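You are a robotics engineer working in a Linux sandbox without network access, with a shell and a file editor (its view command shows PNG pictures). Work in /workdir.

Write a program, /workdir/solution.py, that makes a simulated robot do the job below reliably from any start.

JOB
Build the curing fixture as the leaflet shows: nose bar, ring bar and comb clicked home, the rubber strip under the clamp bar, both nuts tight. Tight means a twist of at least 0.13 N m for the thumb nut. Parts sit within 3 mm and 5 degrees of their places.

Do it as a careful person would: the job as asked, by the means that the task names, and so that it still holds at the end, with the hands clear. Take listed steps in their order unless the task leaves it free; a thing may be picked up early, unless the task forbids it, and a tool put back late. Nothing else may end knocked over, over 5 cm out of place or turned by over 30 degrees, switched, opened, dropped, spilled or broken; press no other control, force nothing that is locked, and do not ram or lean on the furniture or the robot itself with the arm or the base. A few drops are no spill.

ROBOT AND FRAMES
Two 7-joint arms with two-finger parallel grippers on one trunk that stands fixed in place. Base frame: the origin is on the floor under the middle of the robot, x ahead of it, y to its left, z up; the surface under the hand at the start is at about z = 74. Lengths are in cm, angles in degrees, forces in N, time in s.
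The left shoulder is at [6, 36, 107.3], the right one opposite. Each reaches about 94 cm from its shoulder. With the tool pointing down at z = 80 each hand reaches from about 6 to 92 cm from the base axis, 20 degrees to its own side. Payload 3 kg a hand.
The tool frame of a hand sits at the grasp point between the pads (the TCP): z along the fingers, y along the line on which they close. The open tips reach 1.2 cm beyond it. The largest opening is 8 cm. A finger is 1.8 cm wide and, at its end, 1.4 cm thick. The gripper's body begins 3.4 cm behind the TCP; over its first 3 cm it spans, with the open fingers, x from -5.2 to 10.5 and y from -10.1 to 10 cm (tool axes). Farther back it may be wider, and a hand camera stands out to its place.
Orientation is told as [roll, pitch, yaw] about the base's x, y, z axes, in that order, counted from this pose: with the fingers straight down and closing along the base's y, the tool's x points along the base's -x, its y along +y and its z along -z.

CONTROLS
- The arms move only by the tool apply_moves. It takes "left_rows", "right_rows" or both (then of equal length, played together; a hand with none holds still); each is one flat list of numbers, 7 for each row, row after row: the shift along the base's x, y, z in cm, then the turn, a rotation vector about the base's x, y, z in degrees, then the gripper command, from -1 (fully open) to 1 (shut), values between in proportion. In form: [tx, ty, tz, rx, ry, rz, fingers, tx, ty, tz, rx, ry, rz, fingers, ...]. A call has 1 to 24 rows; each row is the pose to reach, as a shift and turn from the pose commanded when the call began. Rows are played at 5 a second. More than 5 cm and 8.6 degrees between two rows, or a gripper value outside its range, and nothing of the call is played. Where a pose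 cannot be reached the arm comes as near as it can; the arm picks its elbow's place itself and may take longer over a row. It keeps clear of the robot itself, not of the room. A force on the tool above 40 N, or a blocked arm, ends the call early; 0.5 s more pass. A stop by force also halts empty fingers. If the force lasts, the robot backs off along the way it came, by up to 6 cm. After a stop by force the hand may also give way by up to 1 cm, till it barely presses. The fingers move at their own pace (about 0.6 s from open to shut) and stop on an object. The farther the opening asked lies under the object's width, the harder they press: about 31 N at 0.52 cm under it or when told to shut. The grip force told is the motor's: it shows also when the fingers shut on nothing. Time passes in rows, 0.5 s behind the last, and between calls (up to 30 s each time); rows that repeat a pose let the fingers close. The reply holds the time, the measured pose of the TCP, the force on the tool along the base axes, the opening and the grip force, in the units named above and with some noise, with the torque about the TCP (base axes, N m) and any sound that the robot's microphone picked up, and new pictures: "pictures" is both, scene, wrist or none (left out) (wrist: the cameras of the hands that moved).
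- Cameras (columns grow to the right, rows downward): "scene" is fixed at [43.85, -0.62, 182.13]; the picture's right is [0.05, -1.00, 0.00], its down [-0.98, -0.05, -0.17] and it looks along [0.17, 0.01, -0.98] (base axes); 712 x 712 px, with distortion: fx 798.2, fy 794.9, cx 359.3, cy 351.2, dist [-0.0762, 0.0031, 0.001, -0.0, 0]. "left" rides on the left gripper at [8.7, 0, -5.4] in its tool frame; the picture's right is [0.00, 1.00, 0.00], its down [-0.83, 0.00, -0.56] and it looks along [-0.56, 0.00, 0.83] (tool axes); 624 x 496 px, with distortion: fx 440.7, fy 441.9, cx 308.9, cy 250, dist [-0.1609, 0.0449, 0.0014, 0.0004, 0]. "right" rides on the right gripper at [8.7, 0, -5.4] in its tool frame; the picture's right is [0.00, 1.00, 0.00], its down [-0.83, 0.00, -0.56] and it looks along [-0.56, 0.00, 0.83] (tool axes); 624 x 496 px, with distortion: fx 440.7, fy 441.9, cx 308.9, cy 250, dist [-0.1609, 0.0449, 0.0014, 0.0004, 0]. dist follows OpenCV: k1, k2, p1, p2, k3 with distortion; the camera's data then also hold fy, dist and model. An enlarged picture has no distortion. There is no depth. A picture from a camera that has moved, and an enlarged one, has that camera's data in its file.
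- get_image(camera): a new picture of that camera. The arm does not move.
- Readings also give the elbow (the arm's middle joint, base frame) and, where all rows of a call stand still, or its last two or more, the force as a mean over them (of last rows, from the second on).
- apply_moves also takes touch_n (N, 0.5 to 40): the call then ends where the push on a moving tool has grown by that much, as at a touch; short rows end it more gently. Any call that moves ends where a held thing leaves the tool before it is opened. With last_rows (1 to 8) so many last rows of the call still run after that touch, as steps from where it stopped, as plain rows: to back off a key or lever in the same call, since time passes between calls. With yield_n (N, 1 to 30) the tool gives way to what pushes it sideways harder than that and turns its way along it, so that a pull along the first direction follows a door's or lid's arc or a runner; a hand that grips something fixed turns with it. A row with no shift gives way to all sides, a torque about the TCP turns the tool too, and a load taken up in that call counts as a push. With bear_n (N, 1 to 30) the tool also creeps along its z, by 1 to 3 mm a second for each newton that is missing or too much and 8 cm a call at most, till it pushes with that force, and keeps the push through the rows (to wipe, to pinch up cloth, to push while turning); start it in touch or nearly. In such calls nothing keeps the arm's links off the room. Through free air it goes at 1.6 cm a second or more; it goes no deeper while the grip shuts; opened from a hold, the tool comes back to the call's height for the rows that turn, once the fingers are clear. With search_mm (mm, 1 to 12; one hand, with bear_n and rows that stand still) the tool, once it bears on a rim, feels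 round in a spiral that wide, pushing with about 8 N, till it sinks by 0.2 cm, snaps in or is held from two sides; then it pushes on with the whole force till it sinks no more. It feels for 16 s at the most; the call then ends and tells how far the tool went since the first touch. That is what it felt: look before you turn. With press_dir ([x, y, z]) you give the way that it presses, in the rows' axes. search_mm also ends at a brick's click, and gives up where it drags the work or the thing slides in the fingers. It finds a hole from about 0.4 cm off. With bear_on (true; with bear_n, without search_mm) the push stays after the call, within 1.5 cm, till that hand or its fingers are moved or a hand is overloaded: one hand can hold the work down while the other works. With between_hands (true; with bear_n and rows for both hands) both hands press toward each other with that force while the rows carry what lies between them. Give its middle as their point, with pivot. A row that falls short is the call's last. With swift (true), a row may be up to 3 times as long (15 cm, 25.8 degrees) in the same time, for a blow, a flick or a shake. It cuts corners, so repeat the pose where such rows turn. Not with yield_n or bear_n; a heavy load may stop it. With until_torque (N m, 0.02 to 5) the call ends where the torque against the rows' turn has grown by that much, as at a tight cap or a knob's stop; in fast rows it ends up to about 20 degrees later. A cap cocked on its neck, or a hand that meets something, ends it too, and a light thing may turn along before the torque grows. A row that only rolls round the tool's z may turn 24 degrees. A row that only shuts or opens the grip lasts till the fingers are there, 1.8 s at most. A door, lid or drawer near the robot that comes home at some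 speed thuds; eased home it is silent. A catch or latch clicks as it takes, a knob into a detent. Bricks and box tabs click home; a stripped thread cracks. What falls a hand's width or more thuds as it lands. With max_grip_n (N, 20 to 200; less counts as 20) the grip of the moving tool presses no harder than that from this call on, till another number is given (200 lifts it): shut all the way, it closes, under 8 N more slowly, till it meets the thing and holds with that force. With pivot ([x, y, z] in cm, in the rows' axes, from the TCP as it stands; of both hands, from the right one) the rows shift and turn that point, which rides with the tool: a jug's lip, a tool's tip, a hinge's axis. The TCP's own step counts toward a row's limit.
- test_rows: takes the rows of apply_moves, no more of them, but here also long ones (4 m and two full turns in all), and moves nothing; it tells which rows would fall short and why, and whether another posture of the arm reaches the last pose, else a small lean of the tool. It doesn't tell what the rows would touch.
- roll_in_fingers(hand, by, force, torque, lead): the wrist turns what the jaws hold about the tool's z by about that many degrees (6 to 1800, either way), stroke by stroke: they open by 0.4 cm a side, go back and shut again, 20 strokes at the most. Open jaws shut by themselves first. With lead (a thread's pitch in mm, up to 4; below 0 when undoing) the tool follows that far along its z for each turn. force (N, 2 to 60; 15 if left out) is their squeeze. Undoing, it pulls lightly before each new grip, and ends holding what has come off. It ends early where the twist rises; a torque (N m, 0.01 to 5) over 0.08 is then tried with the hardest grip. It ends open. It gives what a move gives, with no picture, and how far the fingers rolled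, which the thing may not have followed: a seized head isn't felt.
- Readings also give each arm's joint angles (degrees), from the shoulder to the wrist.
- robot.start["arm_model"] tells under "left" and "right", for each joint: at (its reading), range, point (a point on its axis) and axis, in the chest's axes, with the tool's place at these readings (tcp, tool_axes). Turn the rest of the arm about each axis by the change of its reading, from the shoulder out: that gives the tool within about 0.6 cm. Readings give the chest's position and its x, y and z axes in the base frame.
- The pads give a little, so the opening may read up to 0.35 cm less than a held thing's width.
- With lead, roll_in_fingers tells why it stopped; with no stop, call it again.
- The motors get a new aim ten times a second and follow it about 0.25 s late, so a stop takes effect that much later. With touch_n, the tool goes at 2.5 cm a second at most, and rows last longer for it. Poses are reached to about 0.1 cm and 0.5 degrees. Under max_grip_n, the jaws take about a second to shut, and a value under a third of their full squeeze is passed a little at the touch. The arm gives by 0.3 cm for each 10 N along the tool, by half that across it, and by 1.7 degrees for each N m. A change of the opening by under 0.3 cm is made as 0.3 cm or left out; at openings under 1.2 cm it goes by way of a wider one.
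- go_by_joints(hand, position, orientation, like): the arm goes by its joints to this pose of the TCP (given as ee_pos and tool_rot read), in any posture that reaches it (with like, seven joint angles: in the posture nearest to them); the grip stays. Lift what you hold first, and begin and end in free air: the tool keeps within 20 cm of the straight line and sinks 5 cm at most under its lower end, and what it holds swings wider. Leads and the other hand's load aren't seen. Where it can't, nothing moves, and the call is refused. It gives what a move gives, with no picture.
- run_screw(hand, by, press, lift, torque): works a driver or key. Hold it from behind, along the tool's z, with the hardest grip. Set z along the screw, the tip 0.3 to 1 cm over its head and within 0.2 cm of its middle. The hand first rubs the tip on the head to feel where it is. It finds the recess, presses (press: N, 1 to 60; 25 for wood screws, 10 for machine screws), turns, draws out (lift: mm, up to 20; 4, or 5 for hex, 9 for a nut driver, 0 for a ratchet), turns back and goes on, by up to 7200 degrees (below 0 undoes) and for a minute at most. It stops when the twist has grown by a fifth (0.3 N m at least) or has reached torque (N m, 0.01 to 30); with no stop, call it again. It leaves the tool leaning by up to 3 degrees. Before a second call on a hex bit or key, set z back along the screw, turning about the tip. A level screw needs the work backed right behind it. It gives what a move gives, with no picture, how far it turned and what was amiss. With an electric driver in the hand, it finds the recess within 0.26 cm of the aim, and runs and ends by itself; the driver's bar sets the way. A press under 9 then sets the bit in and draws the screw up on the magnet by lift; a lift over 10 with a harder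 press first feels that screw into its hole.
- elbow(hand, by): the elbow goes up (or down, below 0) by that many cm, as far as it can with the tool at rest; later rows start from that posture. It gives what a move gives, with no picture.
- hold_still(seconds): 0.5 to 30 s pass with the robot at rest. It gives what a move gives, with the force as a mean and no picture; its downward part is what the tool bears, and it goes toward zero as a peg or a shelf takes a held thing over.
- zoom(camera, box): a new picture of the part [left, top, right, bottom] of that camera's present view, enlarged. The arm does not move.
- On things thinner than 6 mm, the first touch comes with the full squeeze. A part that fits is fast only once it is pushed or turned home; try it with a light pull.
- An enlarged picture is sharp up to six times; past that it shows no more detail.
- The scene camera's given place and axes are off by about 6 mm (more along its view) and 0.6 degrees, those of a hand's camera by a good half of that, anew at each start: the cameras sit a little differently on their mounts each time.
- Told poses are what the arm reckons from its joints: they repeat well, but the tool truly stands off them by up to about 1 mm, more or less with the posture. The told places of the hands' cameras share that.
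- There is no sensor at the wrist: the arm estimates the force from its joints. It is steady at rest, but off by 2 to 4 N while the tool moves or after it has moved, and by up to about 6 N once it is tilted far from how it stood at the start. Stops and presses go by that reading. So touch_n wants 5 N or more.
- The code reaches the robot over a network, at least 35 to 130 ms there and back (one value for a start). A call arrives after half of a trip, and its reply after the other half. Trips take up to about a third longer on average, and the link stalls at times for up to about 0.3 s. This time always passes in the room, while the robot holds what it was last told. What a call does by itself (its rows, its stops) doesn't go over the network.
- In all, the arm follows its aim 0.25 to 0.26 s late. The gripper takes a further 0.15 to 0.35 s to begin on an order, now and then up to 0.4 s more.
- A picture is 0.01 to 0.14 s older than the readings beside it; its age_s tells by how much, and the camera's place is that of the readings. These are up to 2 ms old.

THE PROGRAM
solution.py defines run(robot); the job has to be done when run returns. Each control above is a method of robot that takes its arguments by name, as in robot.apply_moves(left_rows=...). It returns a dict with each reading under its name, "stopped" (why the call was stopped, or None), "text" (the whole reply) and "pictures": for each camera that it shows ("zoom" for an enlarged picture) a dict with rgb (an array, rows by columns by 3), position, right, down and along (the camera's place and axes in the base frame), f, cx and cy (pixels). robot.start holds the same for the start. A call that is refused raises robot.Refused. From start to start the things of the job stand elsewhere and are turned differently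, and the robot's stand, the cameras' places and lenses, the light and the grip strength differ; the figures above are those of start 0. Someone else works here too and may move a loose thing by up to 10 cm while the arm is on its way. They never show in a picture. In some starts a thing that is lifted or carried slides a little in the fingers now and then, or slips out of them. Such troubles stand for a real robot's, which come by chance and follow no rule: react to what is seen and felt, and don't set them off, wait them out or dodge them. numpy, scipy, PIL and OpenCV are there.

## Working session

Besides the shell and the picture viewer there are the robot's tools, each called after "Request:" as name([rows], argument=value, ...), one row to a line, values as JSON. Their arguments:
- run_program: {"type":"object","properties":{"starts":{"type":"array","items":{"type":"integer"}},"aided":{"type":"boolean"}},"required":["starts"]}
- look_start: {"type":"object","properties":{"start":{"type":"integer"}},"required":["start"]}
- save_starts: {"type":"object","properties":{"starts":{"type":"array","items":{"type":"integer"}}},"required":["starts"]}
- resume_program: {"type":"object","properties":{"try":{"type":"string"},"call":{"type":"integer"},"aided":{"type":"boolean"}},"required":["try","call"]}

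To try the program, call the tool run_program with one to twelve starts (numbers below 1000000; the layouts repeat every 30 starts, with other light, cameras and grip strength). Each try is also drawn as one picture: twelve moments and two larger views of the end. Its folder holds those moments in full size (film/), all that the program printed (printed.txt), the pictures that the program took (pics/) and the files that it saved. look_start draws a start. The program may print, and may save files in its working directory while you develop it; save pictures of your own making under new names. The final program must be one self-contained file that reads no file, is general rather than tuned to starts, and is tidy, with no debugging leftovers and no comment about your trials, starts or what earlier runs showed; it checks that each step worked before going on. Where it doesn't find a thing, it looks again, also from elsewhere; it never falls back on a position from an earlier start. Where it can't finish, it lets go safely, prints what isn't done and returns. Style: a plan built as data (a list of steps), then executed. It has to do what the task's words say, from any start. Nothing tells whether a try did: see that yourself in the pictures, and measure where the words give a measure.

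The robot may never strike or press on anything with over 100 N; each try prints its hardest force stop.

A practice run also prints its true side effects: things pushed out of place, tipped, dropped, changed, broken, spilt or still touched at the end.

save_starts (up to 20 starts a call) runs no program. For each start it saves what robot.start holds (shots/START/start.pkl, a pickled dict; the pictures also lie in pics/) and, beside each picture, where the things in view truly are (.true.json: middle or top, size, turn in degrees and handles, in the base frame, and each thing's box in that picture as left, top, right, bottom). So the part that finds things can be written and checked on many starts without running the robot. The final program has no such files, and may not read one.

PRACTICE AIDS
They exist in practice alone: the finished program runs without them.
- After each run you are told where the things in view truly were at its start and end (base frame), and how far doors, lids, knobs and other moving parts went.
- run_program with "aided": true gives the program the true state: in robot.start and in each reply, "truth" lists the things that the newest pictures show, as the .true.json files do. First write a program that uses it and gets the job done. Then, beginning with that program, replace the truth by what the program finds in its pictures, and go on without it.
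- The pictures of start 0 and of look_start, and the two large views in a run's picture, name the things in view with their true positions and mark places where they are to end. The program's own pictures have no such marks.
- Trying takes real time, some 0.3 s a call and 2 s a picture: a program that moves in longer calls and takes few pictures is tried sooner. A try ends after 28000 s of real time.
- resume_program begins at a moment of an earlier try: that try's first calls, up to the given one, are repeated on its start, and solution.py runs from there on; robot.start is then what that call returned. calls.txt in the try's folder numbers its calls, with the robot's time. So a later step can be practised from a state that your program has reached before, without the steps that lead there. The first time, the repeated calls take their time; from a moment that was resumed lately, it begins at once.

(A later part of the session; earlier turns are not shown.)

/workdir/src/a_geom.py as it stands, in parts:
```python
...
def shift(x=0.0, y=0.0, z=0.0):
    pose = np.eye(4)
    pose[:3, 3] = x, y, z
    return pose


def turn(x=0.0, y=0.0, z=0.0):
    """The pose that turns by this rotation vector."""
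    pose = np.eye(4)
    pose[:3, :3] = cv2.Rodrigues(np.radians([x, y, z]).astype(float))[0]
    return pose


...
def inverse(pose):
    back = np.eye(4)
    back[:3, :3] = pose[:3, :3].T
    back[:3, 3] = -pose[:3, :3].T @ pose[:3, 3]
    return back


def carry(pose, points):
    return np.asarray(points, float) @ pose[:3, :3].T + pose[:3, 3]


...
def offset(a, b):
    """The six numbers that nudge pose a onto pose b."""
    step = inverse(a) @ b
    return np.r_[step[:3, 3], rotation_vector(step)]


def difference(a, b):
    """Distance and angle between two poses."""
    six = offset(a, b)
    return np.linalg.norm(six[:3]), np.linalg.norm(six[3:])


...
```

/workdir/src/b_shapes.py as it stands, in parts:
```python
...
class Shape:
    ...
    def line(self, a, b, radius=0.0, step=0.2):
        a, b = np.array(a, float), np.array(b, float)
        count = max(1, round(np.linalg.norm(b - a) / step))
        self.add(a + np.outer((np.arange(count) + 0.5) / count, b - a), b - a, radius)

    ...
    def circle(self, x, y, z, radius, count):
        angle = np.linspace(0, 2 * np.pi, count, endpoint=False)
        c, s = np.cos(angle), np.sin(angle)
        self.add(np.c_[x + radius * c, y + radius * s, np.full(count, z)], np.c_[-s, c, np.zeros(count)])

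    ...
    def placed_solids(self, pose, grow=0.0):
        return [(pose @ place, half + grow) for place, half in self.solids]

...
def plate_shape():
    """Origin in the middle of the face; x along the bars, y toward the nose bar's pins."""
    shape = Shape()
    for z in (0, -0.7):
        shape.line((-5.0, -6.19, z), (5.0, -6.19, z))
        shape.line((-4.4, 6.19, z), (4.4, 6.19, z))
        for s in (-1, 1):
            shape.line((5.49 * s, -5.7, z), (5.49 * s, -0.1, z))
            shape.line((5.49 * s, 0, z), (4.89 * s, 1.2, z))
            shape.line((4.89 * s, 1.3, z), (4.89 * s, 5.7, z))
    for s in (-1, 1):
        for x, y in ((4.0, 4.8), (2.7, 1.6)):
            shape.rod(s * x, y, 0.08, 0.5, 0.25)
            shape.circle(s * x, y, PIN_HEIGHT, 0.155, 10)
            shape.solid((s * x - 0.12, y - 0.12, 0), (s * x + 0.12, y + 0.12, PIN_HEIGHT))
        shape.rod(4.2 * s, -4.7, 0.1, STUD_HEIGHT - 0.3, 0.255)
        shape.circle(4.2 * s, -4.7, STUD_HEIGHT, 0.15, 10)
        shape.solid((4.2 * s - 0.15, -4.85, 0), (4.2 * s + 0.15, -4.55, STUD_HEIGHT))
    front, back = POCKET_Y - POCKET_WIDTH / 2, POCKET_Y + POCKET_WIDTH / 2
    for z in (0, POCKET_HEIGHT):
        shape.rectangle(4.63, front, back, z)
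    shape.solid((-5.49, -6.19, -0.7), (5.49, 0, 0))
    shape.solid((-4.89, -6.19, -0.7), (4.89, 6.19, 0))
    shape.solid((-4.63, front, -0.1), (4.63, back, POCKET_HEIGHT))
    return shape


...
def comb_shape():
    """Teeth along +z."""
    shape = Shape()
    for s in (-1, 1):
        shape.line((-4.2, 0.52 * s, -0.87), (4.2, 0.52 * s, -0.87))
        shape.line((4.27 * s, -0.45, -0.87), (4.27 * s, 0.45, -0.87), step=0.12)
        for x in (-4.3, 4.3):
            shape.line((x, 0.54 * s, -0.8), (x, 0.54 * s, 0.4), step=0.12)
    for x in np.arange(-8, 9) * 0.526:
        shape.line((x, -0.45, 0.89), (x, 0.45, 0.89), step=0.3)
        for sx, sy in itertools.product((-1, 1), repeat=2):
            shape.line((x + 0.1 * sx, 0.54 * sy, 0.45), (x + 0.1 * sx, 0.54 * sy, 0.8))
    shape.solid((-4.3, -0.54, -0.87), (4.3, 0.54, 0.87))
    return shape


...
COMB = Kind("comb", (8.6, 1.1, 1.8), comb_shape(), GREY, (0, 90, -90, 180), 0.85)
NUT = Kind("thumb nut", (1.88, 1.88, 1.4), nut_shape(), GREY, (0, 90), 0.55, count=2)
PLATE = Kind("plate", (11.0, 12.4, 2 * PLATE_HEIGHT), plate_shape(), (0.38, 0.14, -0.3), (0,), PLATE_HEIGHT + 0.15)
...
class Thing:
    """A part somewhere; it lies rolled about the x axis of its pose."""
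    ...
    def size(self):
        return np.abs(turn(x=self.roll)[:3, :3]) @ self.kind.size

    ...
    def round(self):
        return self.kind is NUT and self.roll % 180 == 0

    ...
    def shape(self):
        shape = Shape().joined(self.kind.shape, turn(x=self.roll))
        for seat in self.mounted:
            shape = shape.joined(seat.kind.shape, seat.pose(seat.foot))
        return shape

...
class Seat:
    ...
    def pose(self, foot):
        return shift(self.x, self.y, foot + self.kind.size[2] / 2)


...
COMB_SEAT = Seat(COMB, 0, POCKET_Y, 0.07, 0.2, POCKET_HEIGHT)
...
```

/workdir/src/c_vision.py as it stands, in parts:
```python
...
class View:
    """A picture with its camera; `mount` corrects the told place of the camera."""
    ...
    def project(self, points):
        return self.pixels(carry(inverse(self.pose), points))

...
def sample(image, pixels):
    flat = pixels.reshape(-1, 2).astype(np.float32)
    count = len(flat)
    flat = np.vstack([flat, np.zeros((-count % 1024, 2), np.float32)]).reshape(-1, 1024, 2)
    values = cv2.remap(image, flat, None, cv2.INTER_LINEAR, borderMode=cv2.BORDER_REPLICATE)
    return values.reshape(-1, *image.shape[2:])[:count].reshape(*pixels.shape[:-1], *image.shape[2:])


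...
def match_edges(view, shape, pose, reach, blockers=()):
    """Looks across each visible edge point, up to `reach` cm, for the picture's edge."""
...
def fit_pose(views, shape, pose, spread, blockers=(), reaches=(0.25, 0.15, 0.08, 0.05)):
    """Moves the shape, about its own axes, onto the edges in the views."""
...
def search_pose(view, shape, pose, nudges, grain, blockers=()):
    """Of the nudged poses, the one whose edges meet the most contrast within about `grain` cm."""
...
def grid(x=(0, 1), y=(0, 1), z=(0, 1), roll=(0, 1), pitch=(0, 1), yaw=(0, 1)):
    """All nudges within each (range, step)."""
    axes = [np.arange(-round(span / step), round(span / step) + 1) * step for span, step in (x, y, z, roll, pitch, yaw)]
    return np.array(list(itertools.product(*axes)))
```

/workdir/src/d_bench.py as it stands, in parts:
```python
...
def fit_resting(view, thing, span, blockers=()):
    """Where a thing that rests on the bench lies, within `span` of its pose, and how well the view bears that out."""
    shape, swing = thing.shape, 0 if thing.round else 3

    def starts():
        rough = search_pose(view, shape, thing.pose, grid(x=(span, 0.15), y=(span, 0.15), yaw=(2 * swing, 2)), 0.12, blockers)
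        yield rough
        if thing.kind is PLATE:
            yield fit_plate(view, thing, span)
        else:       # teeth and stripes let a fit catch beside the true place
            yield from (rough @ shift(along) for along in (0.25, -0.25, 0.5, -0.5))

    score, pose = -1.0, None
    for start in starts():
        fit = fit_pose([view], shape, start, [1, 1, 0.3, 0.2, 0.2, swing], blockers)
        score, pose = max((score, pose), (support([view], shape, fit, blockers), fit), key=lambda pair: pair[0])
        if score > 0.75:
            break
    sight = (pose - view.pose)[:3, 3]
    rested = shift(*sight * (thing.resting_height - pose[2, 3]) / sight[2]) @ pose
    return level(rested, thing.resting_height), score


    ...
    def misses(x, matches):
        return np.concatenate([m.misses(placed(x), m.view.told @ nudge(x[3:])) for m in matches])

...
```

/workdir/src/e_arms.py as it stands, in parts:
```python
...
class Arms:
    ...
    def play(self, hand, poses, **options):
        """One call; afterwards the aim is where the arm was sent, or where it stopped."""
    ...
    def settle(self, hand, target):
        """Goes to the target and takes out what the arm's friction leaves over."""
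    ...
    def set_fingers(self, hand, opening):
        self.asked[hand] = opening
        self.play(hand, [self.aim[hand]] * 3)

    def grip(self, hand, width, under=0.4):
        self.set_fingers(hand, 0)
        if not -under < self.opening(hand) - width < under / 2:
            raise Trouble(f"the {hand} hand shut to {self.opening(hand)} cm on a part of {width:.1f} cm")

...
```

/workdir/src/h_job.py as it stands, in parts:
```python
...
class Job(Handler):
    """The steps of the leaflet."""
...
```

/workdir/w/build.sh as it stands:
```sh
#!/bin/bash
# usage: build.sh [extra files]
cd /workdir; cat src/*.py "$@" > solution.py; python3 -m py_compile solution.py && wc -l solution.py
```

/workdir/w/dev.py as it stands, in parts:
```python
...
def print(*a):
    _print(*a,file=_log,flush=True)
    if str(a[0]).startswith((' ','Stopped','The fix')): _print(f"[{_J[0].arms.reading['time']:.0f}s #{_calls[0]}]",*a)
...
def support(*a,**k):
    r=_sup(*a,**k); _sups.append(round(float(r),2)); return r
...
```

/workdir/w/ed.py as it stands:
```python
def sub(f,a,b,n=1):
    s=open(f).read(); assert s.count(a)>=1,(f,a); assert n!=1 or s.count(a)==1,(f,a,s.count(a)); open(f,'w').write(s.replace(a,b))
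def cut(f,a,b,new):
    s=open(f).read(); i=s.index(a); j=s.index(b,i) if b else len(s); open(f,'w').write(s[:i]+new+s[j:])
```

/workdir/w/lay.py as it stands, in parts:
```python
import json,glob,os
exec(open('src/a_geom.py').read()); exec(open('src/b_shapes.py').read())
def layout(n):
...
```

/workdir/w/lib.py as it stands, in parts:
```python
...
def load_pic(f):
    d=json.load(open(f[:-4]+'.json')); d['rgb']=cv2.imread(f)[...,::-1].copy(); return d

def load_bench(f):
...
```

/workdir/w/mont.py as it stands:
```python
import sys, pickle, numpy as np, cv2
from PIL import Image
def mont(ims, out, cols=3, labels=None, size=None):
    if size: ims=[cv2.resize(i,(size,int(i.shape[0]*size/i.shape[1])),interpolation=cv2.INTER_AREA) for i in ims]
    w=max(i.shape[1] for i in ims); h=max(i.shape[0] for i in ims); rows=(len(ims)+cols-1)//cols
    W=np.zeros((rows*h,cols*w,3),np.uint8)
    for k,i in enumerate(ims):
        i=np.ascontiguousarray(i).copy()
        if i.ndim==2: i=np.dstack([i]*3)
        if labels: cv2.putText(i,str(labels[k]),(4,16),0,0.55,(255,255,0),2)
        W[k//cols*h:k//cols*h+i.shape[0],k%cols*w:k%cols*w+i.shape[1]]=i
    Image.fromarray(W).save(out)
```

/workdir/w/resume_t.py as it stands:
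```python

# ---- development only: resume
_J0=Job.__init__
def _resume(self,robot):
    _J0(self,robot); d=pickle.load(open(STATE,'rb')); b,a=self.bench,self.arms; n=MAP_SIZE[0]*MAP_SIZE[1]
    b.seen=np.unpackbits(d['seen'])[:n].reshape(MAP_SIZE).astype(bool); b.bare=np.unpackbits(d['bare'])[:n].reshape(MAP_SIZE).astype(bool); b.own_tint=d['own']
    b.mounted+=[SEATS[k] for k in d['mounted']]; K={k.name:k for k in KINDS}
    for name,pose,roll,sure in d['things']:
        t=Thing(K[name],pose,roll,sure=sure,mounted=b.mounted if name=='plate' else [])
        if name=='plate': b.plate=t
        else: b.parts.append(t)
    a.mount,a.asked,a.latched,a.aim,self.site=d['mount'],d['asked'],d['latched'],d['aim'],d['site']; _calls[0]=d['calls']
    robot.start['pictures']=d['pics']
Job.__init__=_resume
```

View /workdir/w/a.png

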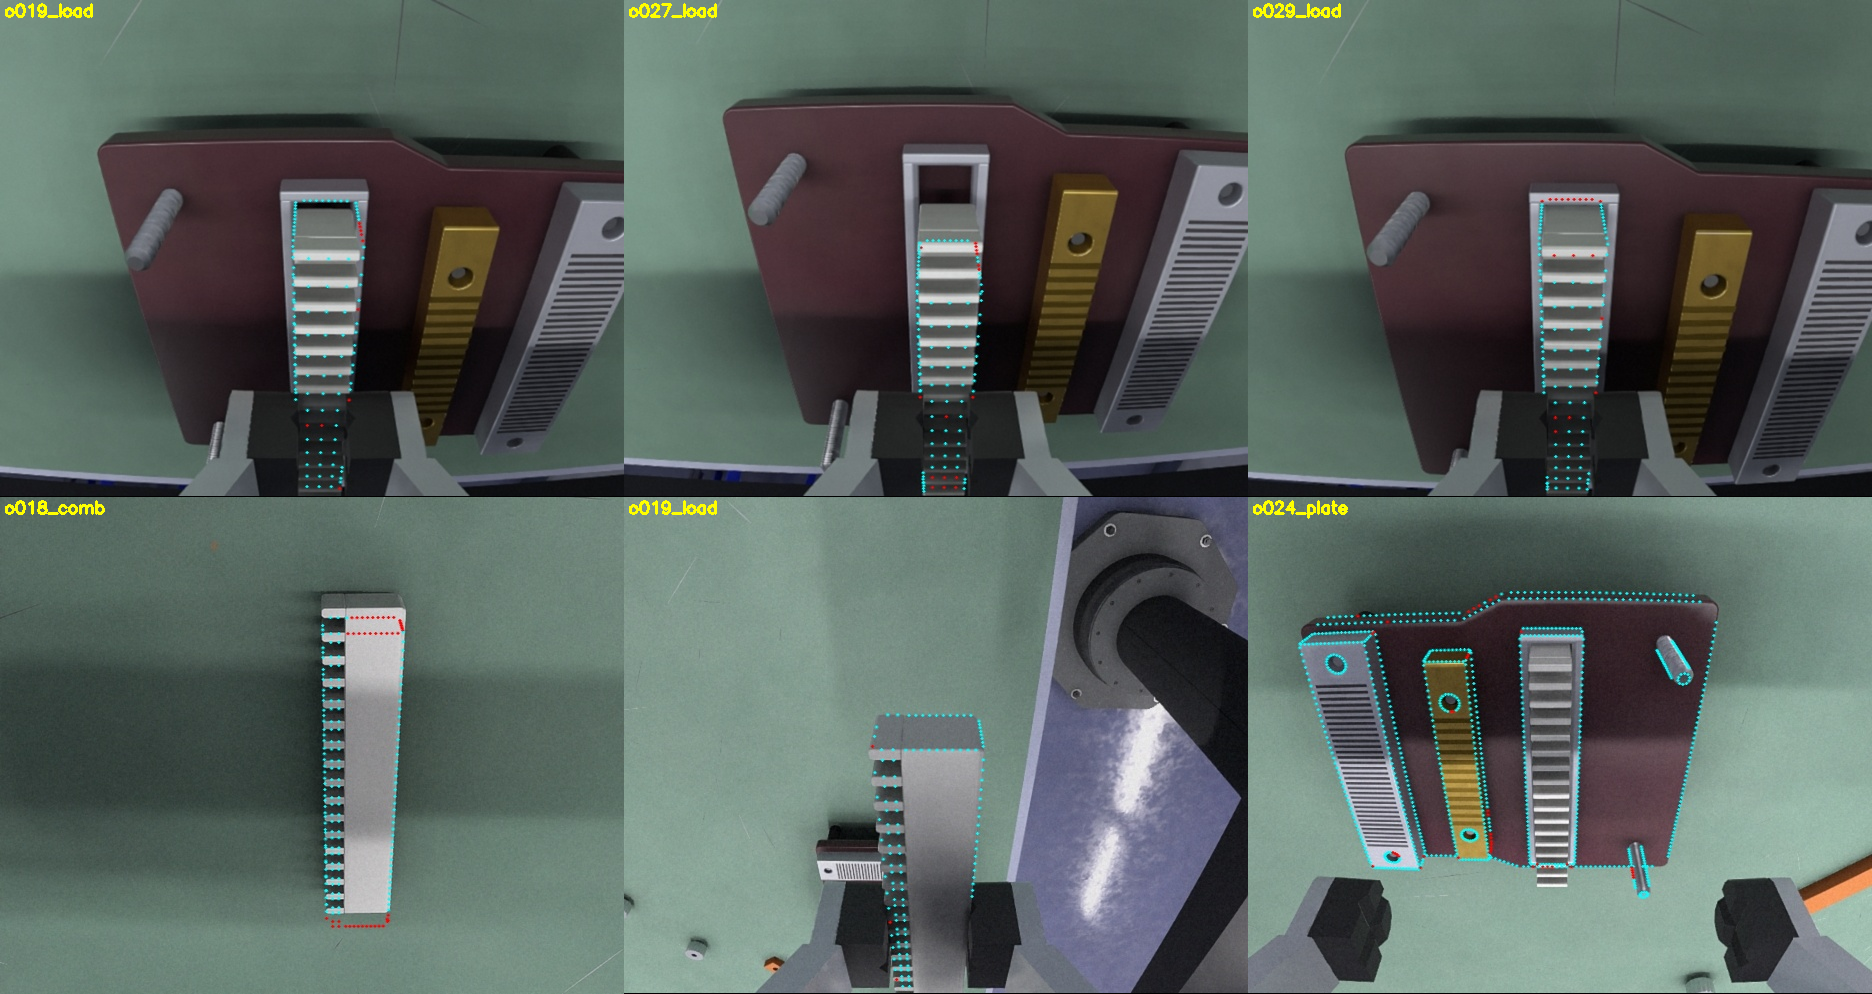

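```bash
cd /workdir/w; ls ../runs/029_start38/pics | sed -n '20,48p' | tr '\n' ' '; cat > c1.py <<'E'
from lib import *
d='/workdir/runs/029_start38/'
st=sorted(glob.glob(d+'state*.pkl')); b,D=load_bench(st[7]); M=D['mount']['right']
fs=[f for f in sorted(glob.glob(d+'pics/*.png'))]
print([f.split('/')[-1] for f in fs if 190<int(f.split('/')[-1][:3])<270])
E
python3 c1.py
```

```text
011_zoom.png 013_left.json 013_left.png 014_zoom.json 014_zoom.png 016_zoom.json 016_zoom.png 020_right.json 020_right.png 021_zoom.json 021_zoom.png 022_zoom.json 022_zoom.png 024_zoom.json 024_zoom.png 026_right.json 026_right.png 029_right.json 029_right.png 031_right.json 031_right.png 035_zoom.json 035_zoom.png 044_left.json 044_left.png 053_left.json 053_left.png 054_zoom.json 054_zoom.png ['197_zoom.png', '204_right.png', '208_right.png', '218_right.png', '223_right.png', '231_right.png', '235_right.png', '245_right.png', '247_right.png', '251_left.png', '254_zoom.png', '257_zoom.png', '259_zoom.png']
```

```bash
cd /workdir/w; cat > c1.py <<'E'
from lib import *
d='/workdir/runs/029_start38/'
st=sorted(glob.glob(d+'state*.pkl')); b,D=load_bench(st[7]); M=D['mount']['right']
def ortho(v,pose,xs,ys,fn):
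    X,Y=np.meshgrid(xs,ys); P=fn(X,Y); return sample(v.rgb,v.project(carry(pose,P)))
v=View(load_pic(d+'pics/197_zoom.png'),M)
t=Thing(COMB,shift(77.29,-16.62,74.55)@turn(z=2.4)@shift(-.52),90)
p=fit_pose([v],t.shape,t.pose,[1,1,.3,.2,.2,3]); print(offset(t.pose,p),support([v],t.shape,p))
K=p@turn(x=90); xs=np.arange(-4.6,4.6,1/170); zs=np.arange(1.2,-1.2,-1/170)
s=np.sign(K[2,1])
im=ortho(v,K,xs,zs,lambda X,Y:np.dstack([X,0*X+.55*s,Y]))
for x in np.arange(-4,4.1,1): im[:14,int((x+4.6)*170)]=(255,0,0)
for z in (-.9,0,.4,.9): im[int((1.2-z)*170),:30]=(255,0,0)
v2=View(load_pic(d+'pics/245_right.png'),M)
pl=Thing(PLATE,shift(49.75,.09,76.7)@turn(z=180)); pl=fit_pose([v2],PLATE.shape,pl.pose,[1,1,.05,.1,.1,3])
K2=pl@COMB_SEAT.pose(.2)
im2=ortho(v2,K2,xs,zs,lambda X,Y:np.dstack([X,Y,0*X+.9]))
for x in np.arange(-8,9)*.526: im2[:60,int((x+4.6)*170)]=(255,0,0)
print(carry(inverse(K2),v2.pose[:3,3]))
cv2.imwrite('a.png',np.vstack([im,im2])[...,::-1])
E
python3 c1.py
```

```text
[-0.06 -0.01  0.09 -0.02  0.    0.09] 0.9901477832512315
[ 8.76 -0.1  11.17]
```

View /workdir/w/a.png

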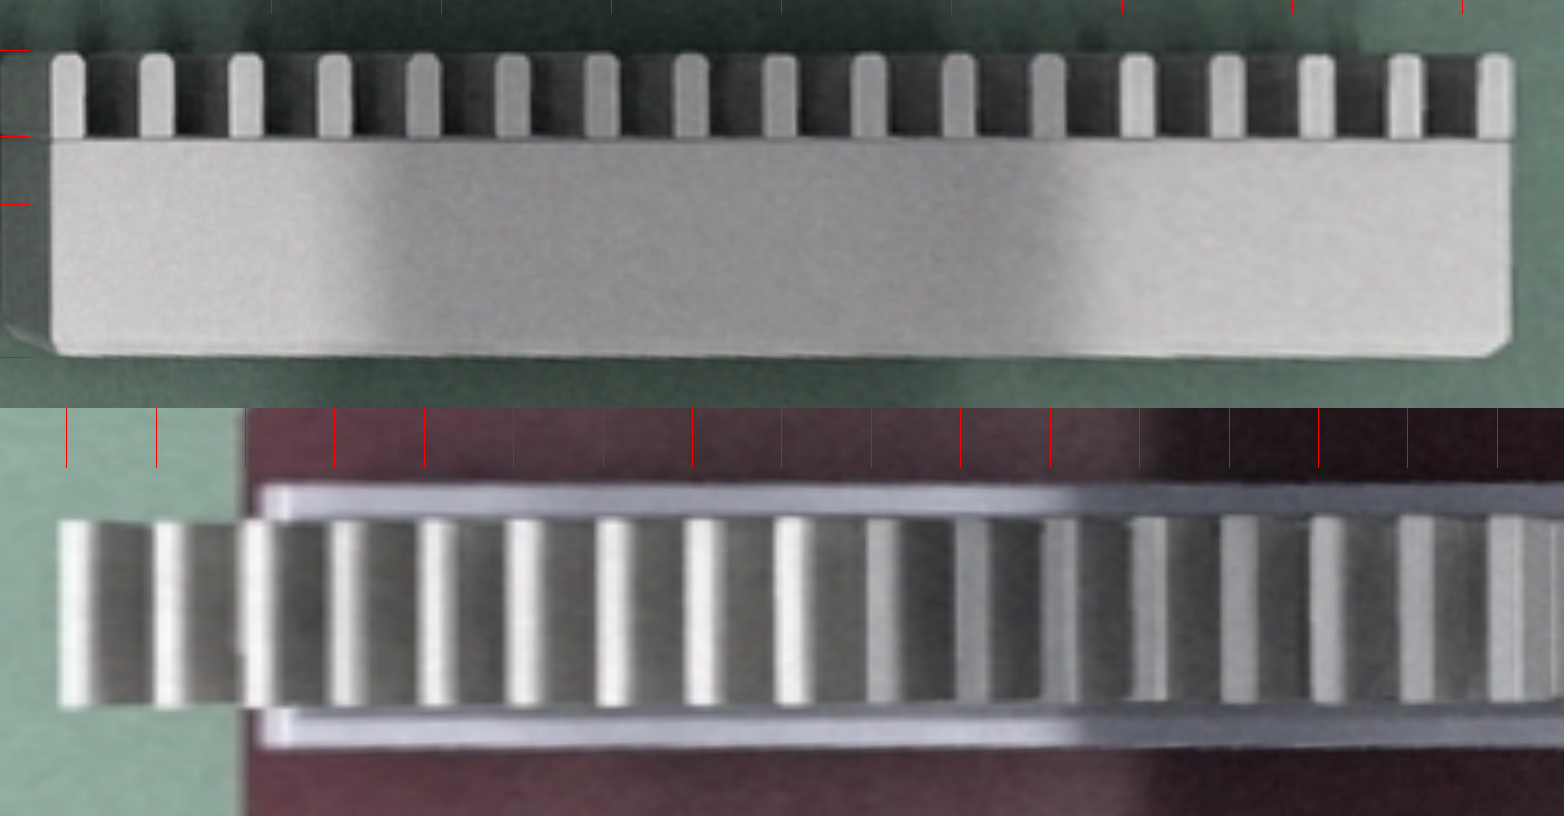

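```bash
cd /workdir; python3 - <<'E'
import sys; sys.path.insert(0,'w')
from ed import *
f='src/b_shapes.py'
sub(f,'''        shape.line((x, -0.45, 0.89), (x, 0.45, 0.89), step=0.3)
        for sx, sy in itertools.product((-1, 1), repeat=2):
            shape.line((x + 0.1 * sx, 0.54 * sy, 0.45), (x + 0.1 * sx, 0.54 * sy, 0.8))
''','''        for s in (-1, 1):
            shape.line((x + 0.085 * s, -0.45, 0.88), (x + 0.085 * s, 0.45, 0.88), step=0.45)
            for y in (-0.54, 0.54):
                shape.line((x + 0.1 * s, y, 0.45), (x + 0.1 * s, y, 0.8))
''')
sub(f,'''        shape.line((4.27 * s, -0.45, -0.87), (4.27 * s, 0.45, -0.87), step=0.12)
''','''        for x, z in ((4.27, -0.87), (4.3, 0.4)):
            shape.line((x * s, -0.45, z), (x * s, 0.45, z), step=0.12)
''')
sub('src/d_bench.py','if score > 0.75:','if score > (0.75 if thing.kind is PLATE else 0.92):')
E
cd w; cat > c1.py <<'E'
from lib import *
def pics(d,calls):
    # picture taken by call number
    out=[]
    fs=sorted(glob.glob(d+'pics/*.json')); 
    return fs
for d,hand,pp,names in (('029_start38','right',(49.75,.09,180),['245_right','247_right']),('029_start41','right',(43.26,-1.21,-179.6),None),('029_start33',None,(45.1,11.1,179),None)):
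    d=f'/workdir/runs/{d}/'; st=sorted(glob.glob(d+'state*.pkl')); b,D=load_bench(st[7])
    calls=[int(l.split('#')[1].split(']')[0]) for l in open(d+'log.txt') if 'seat comb' in l]
    times=[float(l.split('[')[1].split('s')[0]) for l in open(d+'log.txt') if 'seat comb' in l]
    L=open(d+'calls.txt').read().split('\n'); takers=[l for l in L if 'get_image' in l or 'zoom' in l]
    fs=[f for f in sorted(glob.glob(d+'pics/*.png')) if not f.split('/')[-1].startswith('000')]
    for c in calls:
        k=[i for i,l in enumerate(takers) if int(l.split()[0])==c][0]; f=fs[k]; hand='left' if 'left' in f else 'right'
        v=View(load_pic(f),D['mount'][hand]); pl=shift(*pp[:2],76.7)@turn(z=pp[2]); pl=fit_pose([v],PLATE.shape,pl,[1,1,.05,.1,.1,3])
        ex=pl@COMB_SEAT.pose(.135); print(f[-25:])
        ask=search_pose(v,COMB.shape,ex,grid(x=(1.0,.05),z=(.6,.2),pitch=(6,2)),.05)
        for s in (ex,ask,ex@shift(z=.1),ex@shift(.526),ex@shift(-.526)):
            q=fit_pose([v],COMB.shape,s,[.1,.1,.1,.5,1,1],reaches=(.12,.08,.05)); print('  ',offset(ex,s)[[0,2,4]],offset(ex,q),round(support([v],COMB.shape,q),2))
E
OMP_NUM_THREADS=1 python3 c1.py
```

```text
tart38/pics/245_right.png
   [0. 0. 0.] [0.   0.01 0.01 0.07 0.6  0.27] 0.84
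   [ 0.05  0.6  -4.  ] [ 0.02  0.01  0.59 -0.07 -3.72  0.19] 0.81
   [0.  0.1 0. ] [ 0.03  0.01  0.08  0.05 -0.02  0.24] 0.83
   [0.53 0.   0.  ] [ 0.55  0.    0.03 -0.02  0.37  0.02] 0.68
   [-0.53  0.    0.  ] [-0.52 -0.    0.04 -0.02 -0.07  0.06] 0.74
tart38/pics/247_right.png
   [0. 0. 0.] [-0.03 -0.04  0.   -0.11  0.37 -0.05] 0.8
   [0. 0. 0.] [-0.03 -0.04  0.   -0.11  0.37 -0.05] 0.8
   [0.  0.1 0. ] [-0.02 -0.03  0.02 -0.14  0.25  0.03] 0.81
   [0.53 0.   0.  ] [ 0.5  -0.04  0.01 -0.07  0.27 -0.03] 0.72
   [-0.53  0.    0.  ] [-0.54 -0.03  0.03 -0.08  0.24 -0.02] 0.72
tart41/pics/284_right.png
   [0. 0. 0.] [-0.01  0.02  0.01 -0.01  0.27  0.05] 0.86
   [-0.05 -0.    0.  ] [-0.02  0.02  0.07  0.06  0.02 -0.  ] 0.89
   [0.  0.1 0. ] [ 0.03  0.02  0.11 -0.    0.03  0.02] 0.91
   [ 0.53 -0.    0.  ] [ 0.56  0.03  0.05 -0.02  0.14  0.25] 0.76
   [-0.53  0.    0.  ] [-0.52  0.02  0.03 -0.02  0.16  0.32] 0.66
tart41/pics/286_right.png
   [0. 0. 0.] [-0.06 -0.03  0.04 -0.06  0.26  0.09] 0.75
   [0.45 0.   2.  ] [ 0.4  -0.08 -0.09 -0.05  2.18 -0.67] 0.76
   [0.  0.1 0. ] [-0.05 -0.03  0.05 -0.05  0.19  0.13] 0.75
   [0.53 0.   0.  ] [ 0.51 -0.02  0.07 -0.04  0.27  0.11] 0.73
   [-0.53  0.    0.  ] [-0.56 -0.03  0.06  0.01  0.31  0.1 ] 0.71
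start33/pics/243_left.png
   [0. 0. 0.] [ 0.04 -0.02 -0.01  0.05 -0.54  0.25] 0.65
   [ 0.45  0.6  -6.  ] [ 0.46 -0.03  0.61  0.13 -6.17  0.12] 0.82
   [0.  0.1 0. ] [-0.01 -0.02  0.14  0.04 -0.13  0.23] 0.65
   [0.53 0.   0.  ] [ 0.58 -0.02  0.01 -0.03 -0.67  0.24] 0.66
   [-0.53 -0.    0.  ] [-0.49 -0.02 -0.02  0.05 -0.48  0.28] 0.6
start33/pics/247_left.png
   [0. 0. 0.] [-0.02  0.06 -0.02  0.09 -0.13 -0.04] 0.75
   [0.35 0.2  2.  ] [ 0.37 -0.02  0.17  0.22  1.4   0.52] 0.85
   [0.  0.1 0. ] [-0.05  0.04  0.02  0.08  0.13  0.05] 0.75
   [0.53 0.   0.  ] [ 0.5   0.05 -0.01  0.08 -0.11 -0.03] 0.83
   [-0.53 -0.    0.  ] [-0.56  0.05 -0.    0.11 -0.06 -0.03] 0.66
```

```bash
cd /workdir/w; cat >> lib.py <<'E'
def overlay(v,items,scale=1.0,within=0.045):
    im=cv2.resize(v.rgb,None,fx=scale,fy=scale,interpolation=cv2.INTER_CUBIC)
    for s,pose,bl in items:
        m=match_edges(v,s,pose,within,bl)
        if m:
            u=v.project(carry(pose,m.points)); ok=m.found&(np.abs(m.misses(pose))<np.maximum(within,1.4/m.scale))
            for a,o in zip(u,ok): cv2.circle(im,tuple(int(round(((k+.5)*scale-.5)*16)) for k in a),20,(0,255,255) if o else (255,0,0),-1,cv2.LINE_AA,4)
    return im
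def pic_of(run,call):
    d=f'/workdir/runs/{run}/'; takers=[l for l in open(d+'calls.txt') if 'get_image' in l or 'zoom' in l]
    fs=[f for f in sorted(glob.glob(d+'pics/*.png')) if not f.split('/')[-1].startswith('000')]
    return fs[max(i for i,l in enumerate(takers) if int(l.split()[0])<=call)]
E
cat > c2.py <<'E'
from lib import *
ims=[]
for run,c,pp in (('029_start33',209,(45.1,11.1,179)),('029_start33',212,(45.1,11.1,179)),('029_start41',249,(43.26,-1.21,-179.6))):
    b,D=load_bench(sorted(glob.glob(f'/workdir/runs/{run}/state*.pkl'))[7]); f=pic_of(run,c); hand='left' if 'left' in f else 'right'
    v=View(load_pic(f),D['mount'][hand]); pl=shift(*pp[:2],76.7)@turn(z=pp[2]); pl=fit_pose([v],PLATE.shape,pl,[1,1,.05,.1,.1,3])
    bl=PLATE.shape.placed_solids(pl); ex=pl@COMB_SEAT.pose(.2)
    q=fit_pose([v],COMB.shape,ex,[.1,.1,.1,.5,1,1],bl,reaches=(.12,.08,.05)); print(offset(ex,q),support([v],COMB.shape,q,bl))
    im=overlay(v,[(COMB.shape,q,bl)],3); m=np.int32(v.project(q[:3,3])*3); ims.append(im[max(0,m[1]-520):m[1]+380,m[0]-300:m[0]+300][:900])
cv2.imwrite('a.png',np.hstack([cv2.resize(i,(600,900)) for i in ims])[...,::-1])
E
OMP_NUM_THREADS=1 python3 c2.py; grep -n -i "stroke\|tight\|touch\|seat thumb\|roll_in" ../runs/029_start33/log.txt | cut -c1-170 | awk '/stroke/{printf "%s/%s ",$5,substr($6,1,1);next}{print ""; print}'
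```

```text
[-0.01 -0.02  0.06  0.03 -0.07  0.22] 0.6666666666666666
[-0.05  0.03 -0.04 -0.    0.04  0.22] 0.7664670658682635
[-0.03  0.02  0.01  0.02  0.06  0.27] 0.7305389221556886

24:  [52s #39] apply_moves right {'touch_n': 8} pos [38.04, -17.97, 75.43] F [1.1, 0.8, -0.1] w 1.44   stopped in row 9 (right hand): the force on the tool changed by as 

33:  [80s #59] apply_moves left {'touch_n': 8} pos [45.03, 13.43, 78.05] F [-1.4, 1.3, 4.7] w 1.69   stopped in row 9 (left hand): the force on the tool changed by as muc

151:  [430s #302] seat thumb nut foot 2.101 [0.95, 0.95]

155:  [432s #304] seat thumb nut foot 2.111 [0.95, 0.95]

156:  [498s #308] roll_in_fingers right {'hand': 'right', 'by': 1800, 'force': 15, 'torque': 0.1, 'lead': 0.8} pos [49.15, 15.72, 80.43] F [0.2, 3.3, -0.1] w 2.92 1020.0 

158:  [505s #312] seat thumb nut foot 1.894 [0.94, 0.94]

159:  [572s #318] roll_in_fingers right {'hand': 'right', 'by': np.float64(1052.4239978769197), 'force': 15, 'torque': 0.1, 'lead': 0.8} pos [49.32, 15.58, 80.28] F [1.0,

174:  [603s #344] seat thumb nut foot 2.107 [0.97, 0.97]

178:  [604s #346] seat thumb nut foot 2.115 [0.98, 0.98]

179:  [672s #352] roll_in_fingers right {'hand': 'right', 'by': 1800, 'force': 15, 'torque': 0.1, 'lead': 0.8} pos [41.03, 15.94, 80.51] F [1.0, 0.8, -1.9] w 2.82 1070.0 

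182:  [680s #356] seat thumb nut foot 1.877 [0.97, 0.97]

183:  [747s #362] roll_in_fingers right {'hand': 'right', 'by': np.float64(978.5973912479997), 'force': 15, 'torque': 0.1, 'lead': 0.8} pos [41.12, 15.89, 80.11] F [1.7, 

185:tighten the first nut
39.9/F 39.9/F 39.7/F 40.1/F 40.3/F 40.1/F 12.4/T 11.4/T 11.6/T 
199:tighten the second nut
39.9/F 39.8/F 40.0/F 40.1/F 40.1/F 24.5/T 24.7/T 39.6/F 39.5/F 39.5/F 3.6/T 3.1/T 39.6/F 3.9/T 3.6/T 3.0/T 3.1/T 3.6/T 3.5/T 3.0/T 3.3/T 3.0/T 3.6/T 3.2/T 
227:  the thumb nut does not get tight
2.8/T 2.2/T 2.8/T 2.5/T 2.7/T 2.6/T 2.2/T 2.5/T 2.1/T 2.4/T 2.6/T 2.5/T 2.2/T 2.4/T 4.7/T 2.7/T 3.4/T 3.3/T 4.8/T 2.5/T 3.9/T 3.8/T 3.7/T 2.4/T 
258:  the thumb nut does not get tight
3.4/T 3.9/T 4.2/T 4.1/T 2.9/T 4.1/T 12.0/T 13.5/T 12.4/T 
```

View /workdir/w/a.png

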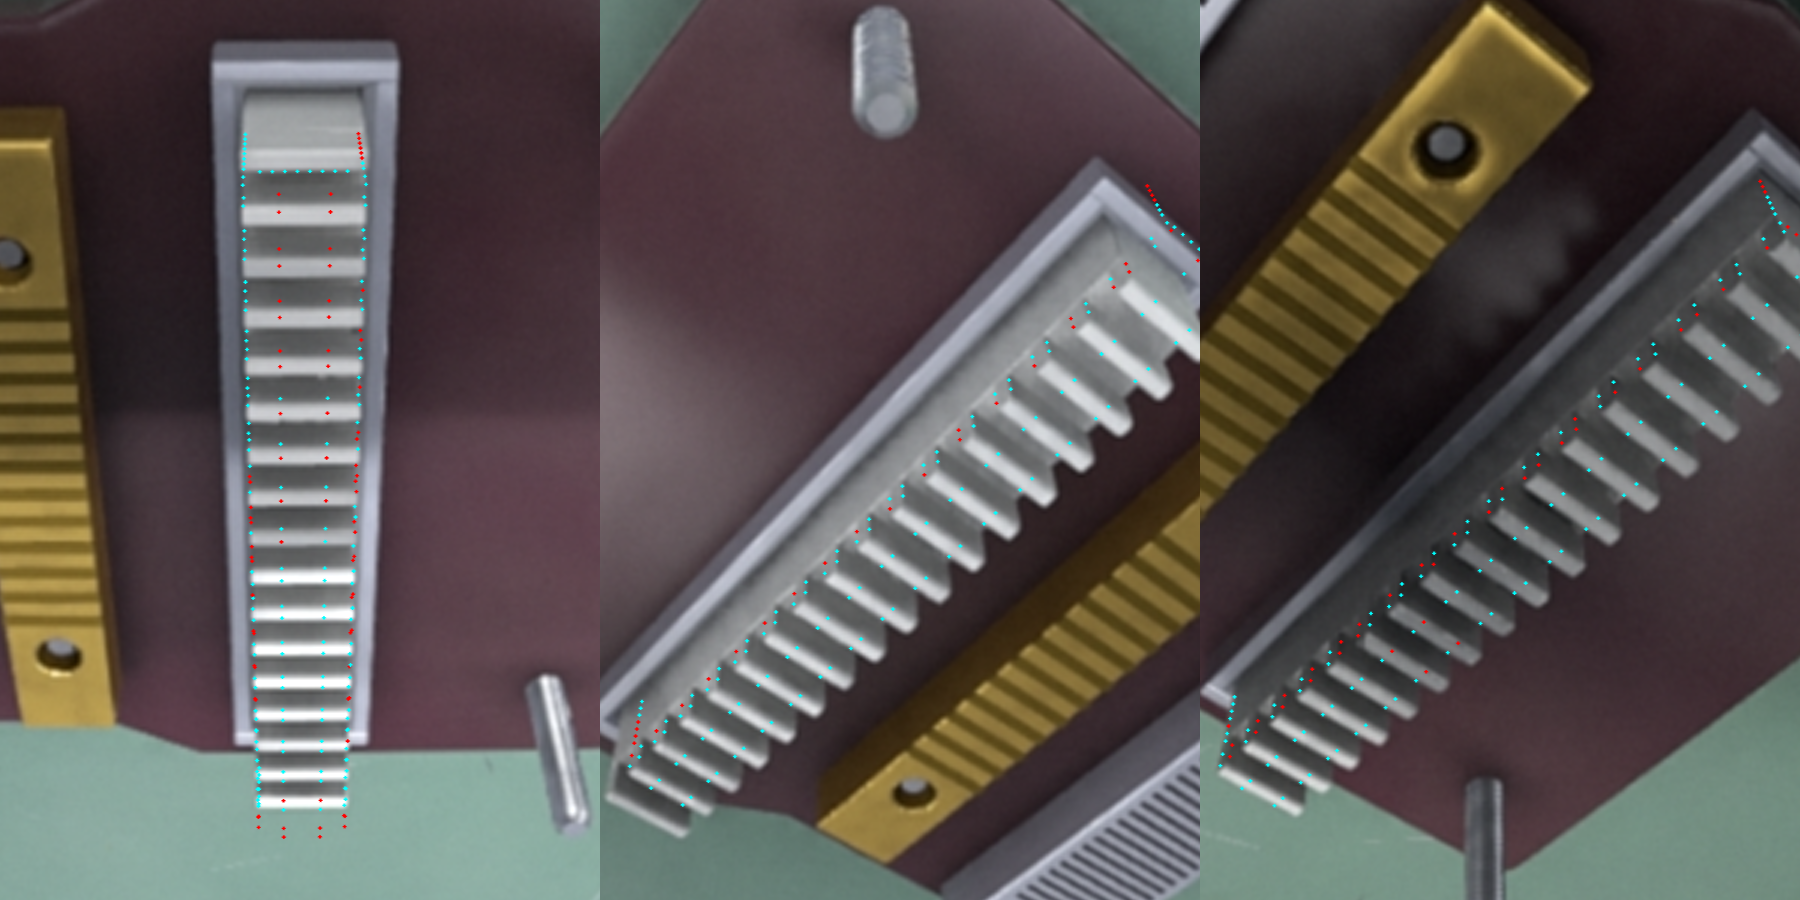

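```bash
cd /workdir/runs; sed -n '/tighten the first/,$p' 029_start33/log.txt | grep -v stroke | cut -c1-200; sed -n '478,500p' 029_start33/calls.txt | cut -c1-150 | head -8; grep -n "POSTURE\|hand does not" 029_start50/log.txt | head -5; sed -n '/stand the plate/,/sent/p' 029_start50/log.txt | cut -c1-170 | head -14
```

```text
tighten the first nut
  [765s #368] sight plate 0 0.68 (44.93,10.95,76.70 h176.1) moved [ 0.1   0.05 -0.4 ] o054
  [769s #370] apply_moves right {'bear_n': 12, 'bear_on': True, 'press_dir': [0, 0, -1]} pos [41.25, 5.93, 79.16] F [-1.7, -1.5, 11.8] w 0.0   
  [769s #371] sight plate 0 0.68 (44.93,10.95,76.70 h176.2) moved [-0.02 -0.02  0.13] o055
  [864s #423] step ended 
tighten the second nut
  [873s #426] sight plate 0 0.75 (44.93,11.05,76.70 h176.3) moved [-0.02 -0.11  0.27] o056
  [876s #428] apply_moves right {'bear_n': 12, 'bear_on': True, 'press_dir': [0, 0, -1]} pos [47.9, 5.64, 79.16] F [-2.3, 0.6, 11.8] w 0.0   
  [876s #429] sight plate 0 0.75 (44.95,11.00,76.70 h176.3) moved [-0.02  0.04  0.04] o057
  the thumb nut does not get tight
  [1080s #554] look_over 45 11
  [1082s #557] note plate 0 0.83 (44.97,11.10,76.70 h177.1) True
  [1082s #558] note thumb nut 90 0.60 (50.72,16.41,74.94 h-143.7) True
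  [1094s #561] sight plate 0 0.76 (44.97,11.00,76.70 h177.1) moved [ 0.    0.1  -0.04] o058
  [1097s #563] apply_moves right {'bear_n': 12, 'bear_on': True, 'press_dir': [0, 0, -1]} pos [48.07, 5.6, 79.18] F [-0.3, 0.8, 12.4] w 0.0   
  [1097s #564] sight plate 0 0.74 (44.98,10.99,76.70 h177.0) moved [-0.    0.    0.02] o059
  the thumb nut does not get tight
  [1250s #694] look_over 45 11
  [1253s #697] note plate 0 0.82 (44.99,11.10,76.70 h178.0) True
  [1264s #700] sight plate 0 0.78 (44.94,11.01,76.70 h177.9) moved [ 0.05  0.09 -0.14] o060
  [1267s #702] apply_moves right {'bear_n': 12, 'bear_on': True, 'press_dir': [0, 0, -1]} pos [48.11, 5.63, 79.18] F [-1.8, 0.4, 11.7] w 0.0   
  [1267s #703] sight plate 0 0.75 (44.94,10.99,76.70 h177.9) moved [ 0.02 -0.01  0.06] o061
  [1312s #739] step ended 
try the first nut again
  [1321s #742] sight plate 0 0.81 (44.97,11.14,76.70 h179.0) moved [-0.   -0.17  1.12] o062
  [1324s #744] apply_moves right {'bear_n': 12, 'bear_on': True, 'press_dir': [0, 0, -1]} pos [41.55, 5.93, 79.17] F [-3.3, -2.8, 11.1] w 0.0   
  [1324s #745] sight plate 0 0.80 (44.95,11.09,76.70 h179.0) moved [-0.02  0.01  0.16] o063
  [1356s #767] step ended 
make sure that all catches still hold
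  [1356s #767] step ended 
take the hands clear
  [1360s #768] step ended 
The fixture is built.
478 977.4 s apply_moves
479 979.1 s apply_moves
480 979.9 s apply_moves
481 980.6 s apply_moves
482 982.2 s apply_moves
483 987.5 s apply_moves
484 989.0 s apply_moves
485 990.8 s apply_moves
32:  the left hand does not get where it was sent
36:  the left hand does not get where it was sent
40:  the left hand does not get where it was sent
44:  the left hand does not get where it was sent
48:  the left hand does not get where it was sent
stand the plate where both hands reach it
  [30s #25] site (58.40,-12.00,76.70 h0.0) []
  [30s #25] approach plate  right [  0.    -1.4    1.35   0.    -0.   180.  ] open 3.16 35 56.8
  [35s #27] sight plate 0 0.93 (62.81,-3.18,76.70 h-70.0) moved [ 0.19 -0.66 -0.06] o001
  [41s #32] take right plate w 1.69 pose [ -0.07  -1.33  -1.36  -0.     0.   179.82] seen-pose [-0.01 -0.01 -0.02 -0.21 -0.09  0.07] False roll 0 stripes 0.002
  [42s #33] put_down right plate (58.47,-10.67,78.06 h-179.8)
  [50s #36] note plate 0 0.00 (58.38,-11.99,76.70 h179.8) False
  [51s #37] look_over 58 -12
  [55s #40] look_over 64 -14
  [56s #43] note plate 0 0.93 (58.68,-11.70,76.70 h180.0) True
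  [56s #43] site (58.40,-12.00,76.70 h0.0) []
  [56s #43] step ended 
check the left camera against the plate
  [70s #48] mount left [0. 0. 0. 0. 0. 0.] (58.68,-11.70,76.70 h180.0)
```

```bash
cd /workdir; python3 - <<'E'
import sys; sys.path.insert(0,'w')
from ed import *
E
cat > w/x_twist.py <<'E'
STATE='/workdir/runs/029_start33/state0423.pkl'
def _twist(self,hand,start):
    a=self.arms
    def T(): return np.r_[a.reading[hand+'_wrist_torque'][2],a.reading[hand+'_force']]
    for n in range(12):
        a.settle(hand,start); t0=T()
        if n>0: a.grip(hand,NUT.size[1])
        t1=T(); out=[]; g=a.reading[hand+'_grasp_force']
        if n in(0,2,6,9,11):
            for ang in (2,4,6,9,12,16,22,30,40):
                a.play(hand,[start@turn(z=ang)],until_torque=5); out.append(f"{difference(start,a.pose(hand))[1]:.0f}:{T()[0]}")
        else:
            r=a.play(hand,[start@turn(z=angle) for angle in range(2,42,2)],until_torque=.24); out=[round(difference(start,a.pose(hand))[1],1),bool(r['stopped']),T()]
        _print(n,'open',t0,'shut',t1,g,*out)
        a.set_fingers(hand,NUT.size[1]+.9)
    _print(r['text'][-700:])
Job.twist=_twist
PLAN=[PLAN[17]]
E
w/build.sh w/dev.py w/resume_t.py w/x_twist.py
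```

```text
1967 solution.py
```

Request:
resume_program(try="029_start33", call=423)

```text
start 33: the program ran to its end; ended at 1012 s after 118 calls; force stops 0; side effects: none; picture: runs/030_start33/film.png
truly, at the start (base frame, cm): fixture plate middle [65.6, -0.8, 76.6], turned 103.0 degrees; rubber strip middle [43.9, 7.8, 74.4], turned 62.0 degrees; clamp bar middle [63.3, 16.4, 74.4], turned 81.0 degrees; slotted nose bar middle [55.0, -29.3, 74.4], turned -75.0 degrees; brass ring bar middle [50.6, -2.4, 74.4], turned 13.0 degrees; cord comb middle [41.9, -10.0, 74.5], turned 134.0 degrees; thumb nut middle [56.0, -15.6, 74.7], turned 85.0 degrees; thumb nut middle [59.5, -10.4, 74.7], turned 15.0 degrees; blue connector middle [64.0, 38.0, 77.2], turned -90.0 degrees; beige connector middle [64.0, 41.2, 77.2], turned -90.0 degrees; blue connector middle [64.0, 44.4, 77.2], turned -90.0 degrees; teal connector middle [64.0, 47.6, 77.2], turned -90.0 degrees; connector rack middle [64.0, 46.0, 74.8], turned -90.0 degrees; beige connector middle [64.0, 50.8, 77.2], turned -90.0 degrees
truly, at the end (base frame, cm): fixture plate middle [45.0, 11.1, 76.6], turned 178.0 degrees; rubber strip middle [45.3, 15.8, 77.1], turned 178.0 degrees; clamp bar middle [45.2, 15.7, 77.9], turned 178.0 degrees; slotted nose bar middle [44.8, 6.3, 77.2], turned -2.0 degrees; brass ring bar middle [45.0, 9.5, 77.2], turned 178.0 degrees; cord comb middle [45.1, 12.5, 77.7], turned 178.0 degrees; thumb nut middle [41.0, 15.9, 79.0], turned -10.0 degrees; thumb nut middle [49.4, 15.6, 79.0], turned -99.0 degrees; blue connector middle [64.0, 38.0, 77.2], turned -90.0 degrees; beige connector middle [64.0, 41.2, 77.2], turned -90.0 degrees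; blue connector middle [64.0, 44.4, 77.2], turned -90.0 degrees; connector rack middle [64.0, 46.0, 74.8], turned -90.0 degrees; teal connector middle [64.0, 47.6, 77.2], turned -90.0 degrees
0 open [0.03 0.1  0.6  2.2 ] shut [0.03 0.1  0.6  2.2 ] 0.2 2:-0.1 4:-0.09 6:-0.05 9:-0.06 12:-0.1 16:-0.1 22:-0.05 30:-0.11 40:-0.06
1 open [-0.07  0.    0.4   0.4 ] shut [-0.04  0.9   1.5   0.6 ] 30.8 40.0 False [-0.08  2.8   0.3   1.3 ]
2 open [-0.13  0.1   0.5   0.2 ] shut [-0.14  0.1  -0.9   0.5 ] 30.9 2:-0.1 4:-0.11 6:-0.08 9:-0.1 12:-0.1 16:-0.1 22:-0.08 30:-0.09 40:0.0
3 open [-0.07 -0.6   0.4   0.7 ] shut [-0.08  0.2   1.4   0.7 ] 30.7 40.0 False [ 0.03 -1.2  -1.    0.7 ]
4 open [-0.01 -0.1  -0.4   1.5 ] shut [ 0.  -0.4 -0.3  1.5] 31.0 40.2 False [ 0.01 -2.3  -2.1   1.5 ]
5 open [-0.03 -1.3   0.2   1.1 ] shut [-0.06 -1.5  -0.3   1.9 ] 31.0 39.8 False [ 0.02  1.1  -0.3   1.6 ]
6 open [-0.02  0.6   0.2   0.9 ] shut [-0.03  1.6   1.8   0.8 ] 30.8 2:0.01 4:-0.02 6:-0.11 9:-0.13 12:-0.04 16:-0.04 22:-0.06 30:0.2 40:0.27
7 open [-0.14  0.5   0.1   1.2 ] shut [-0.09  0.7   2.2   1.5 ] 30.8 1.9 True [-0.13  0.9   0.3   1.5 ]
8 open [-0.11 -1.3  -0.5   1.1 ] shut [ 0.01 -0.3  -0.2   1.3 ] 30.9 1.7 True [-0.08  0.3  -0.7   1.4 ]
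9 open [-0.03 -0.2  -1.4   1.6 ] shut [ 0.07 -0.1  -0.5   1.6 ] 31.1 1:0.26 3:0.25 5:0.22 9:0.14 12:0.09 16:0.09 22:0.11 30:-0.07 40:0.14
10 open [-0.1  0.3 -0.1  1.3] shut [0.01 1.5  0.8  1.  ] 31.1 0.8 True [0.1 0.8 0.6 1. ]
11 open [-0.01  0.2  -0.1   0.9 ] shut [0.02 0.3  1.1  1.4 ] 31.0 1:0.24 4:0.33 6:0.37 9:0.22 12:0.09 16:0.07 22:0.0 30:-0.06 40:0.06
: 30.7
left_joint angles: [49.6, 13.4, -16.4, 154.1, 15.5, 13.6, -19.0]
left_elbow: [17.5, 26.08, 136.21]
right_ee_pos: [48.01, 5.6, 79.17]
right_tool_rot: [-0.4, -29.9, 123.3]
right_force: [1.1, 3.2, 12.3]
right_still pressing with: 12
right_wrist_torque: [-0.23, 0.36, 0.09]
right_width: 0.0
right_grasp_force: 23.0
right_joint angles: [15.1, 37.4, 25.6, 117.5, 30.6, 29.8, -114.5]
right_elbow: [29.3, -26.0, 127.9]
left joints allow a turn about the tool's z of: [250.0, -160.0]
chest position: [-0.01, 0.01, 107.29]
chest axes: [[1.0, 0.0, 0.0002], [0.0, 1.0, 0.0], [-0.0002, 0.0, 1.0]]
stopped in row 2 (left hand): the torque grew by the amount asked; the commanded pose is now the measured one
[1012s #541] The fixture is built.
```

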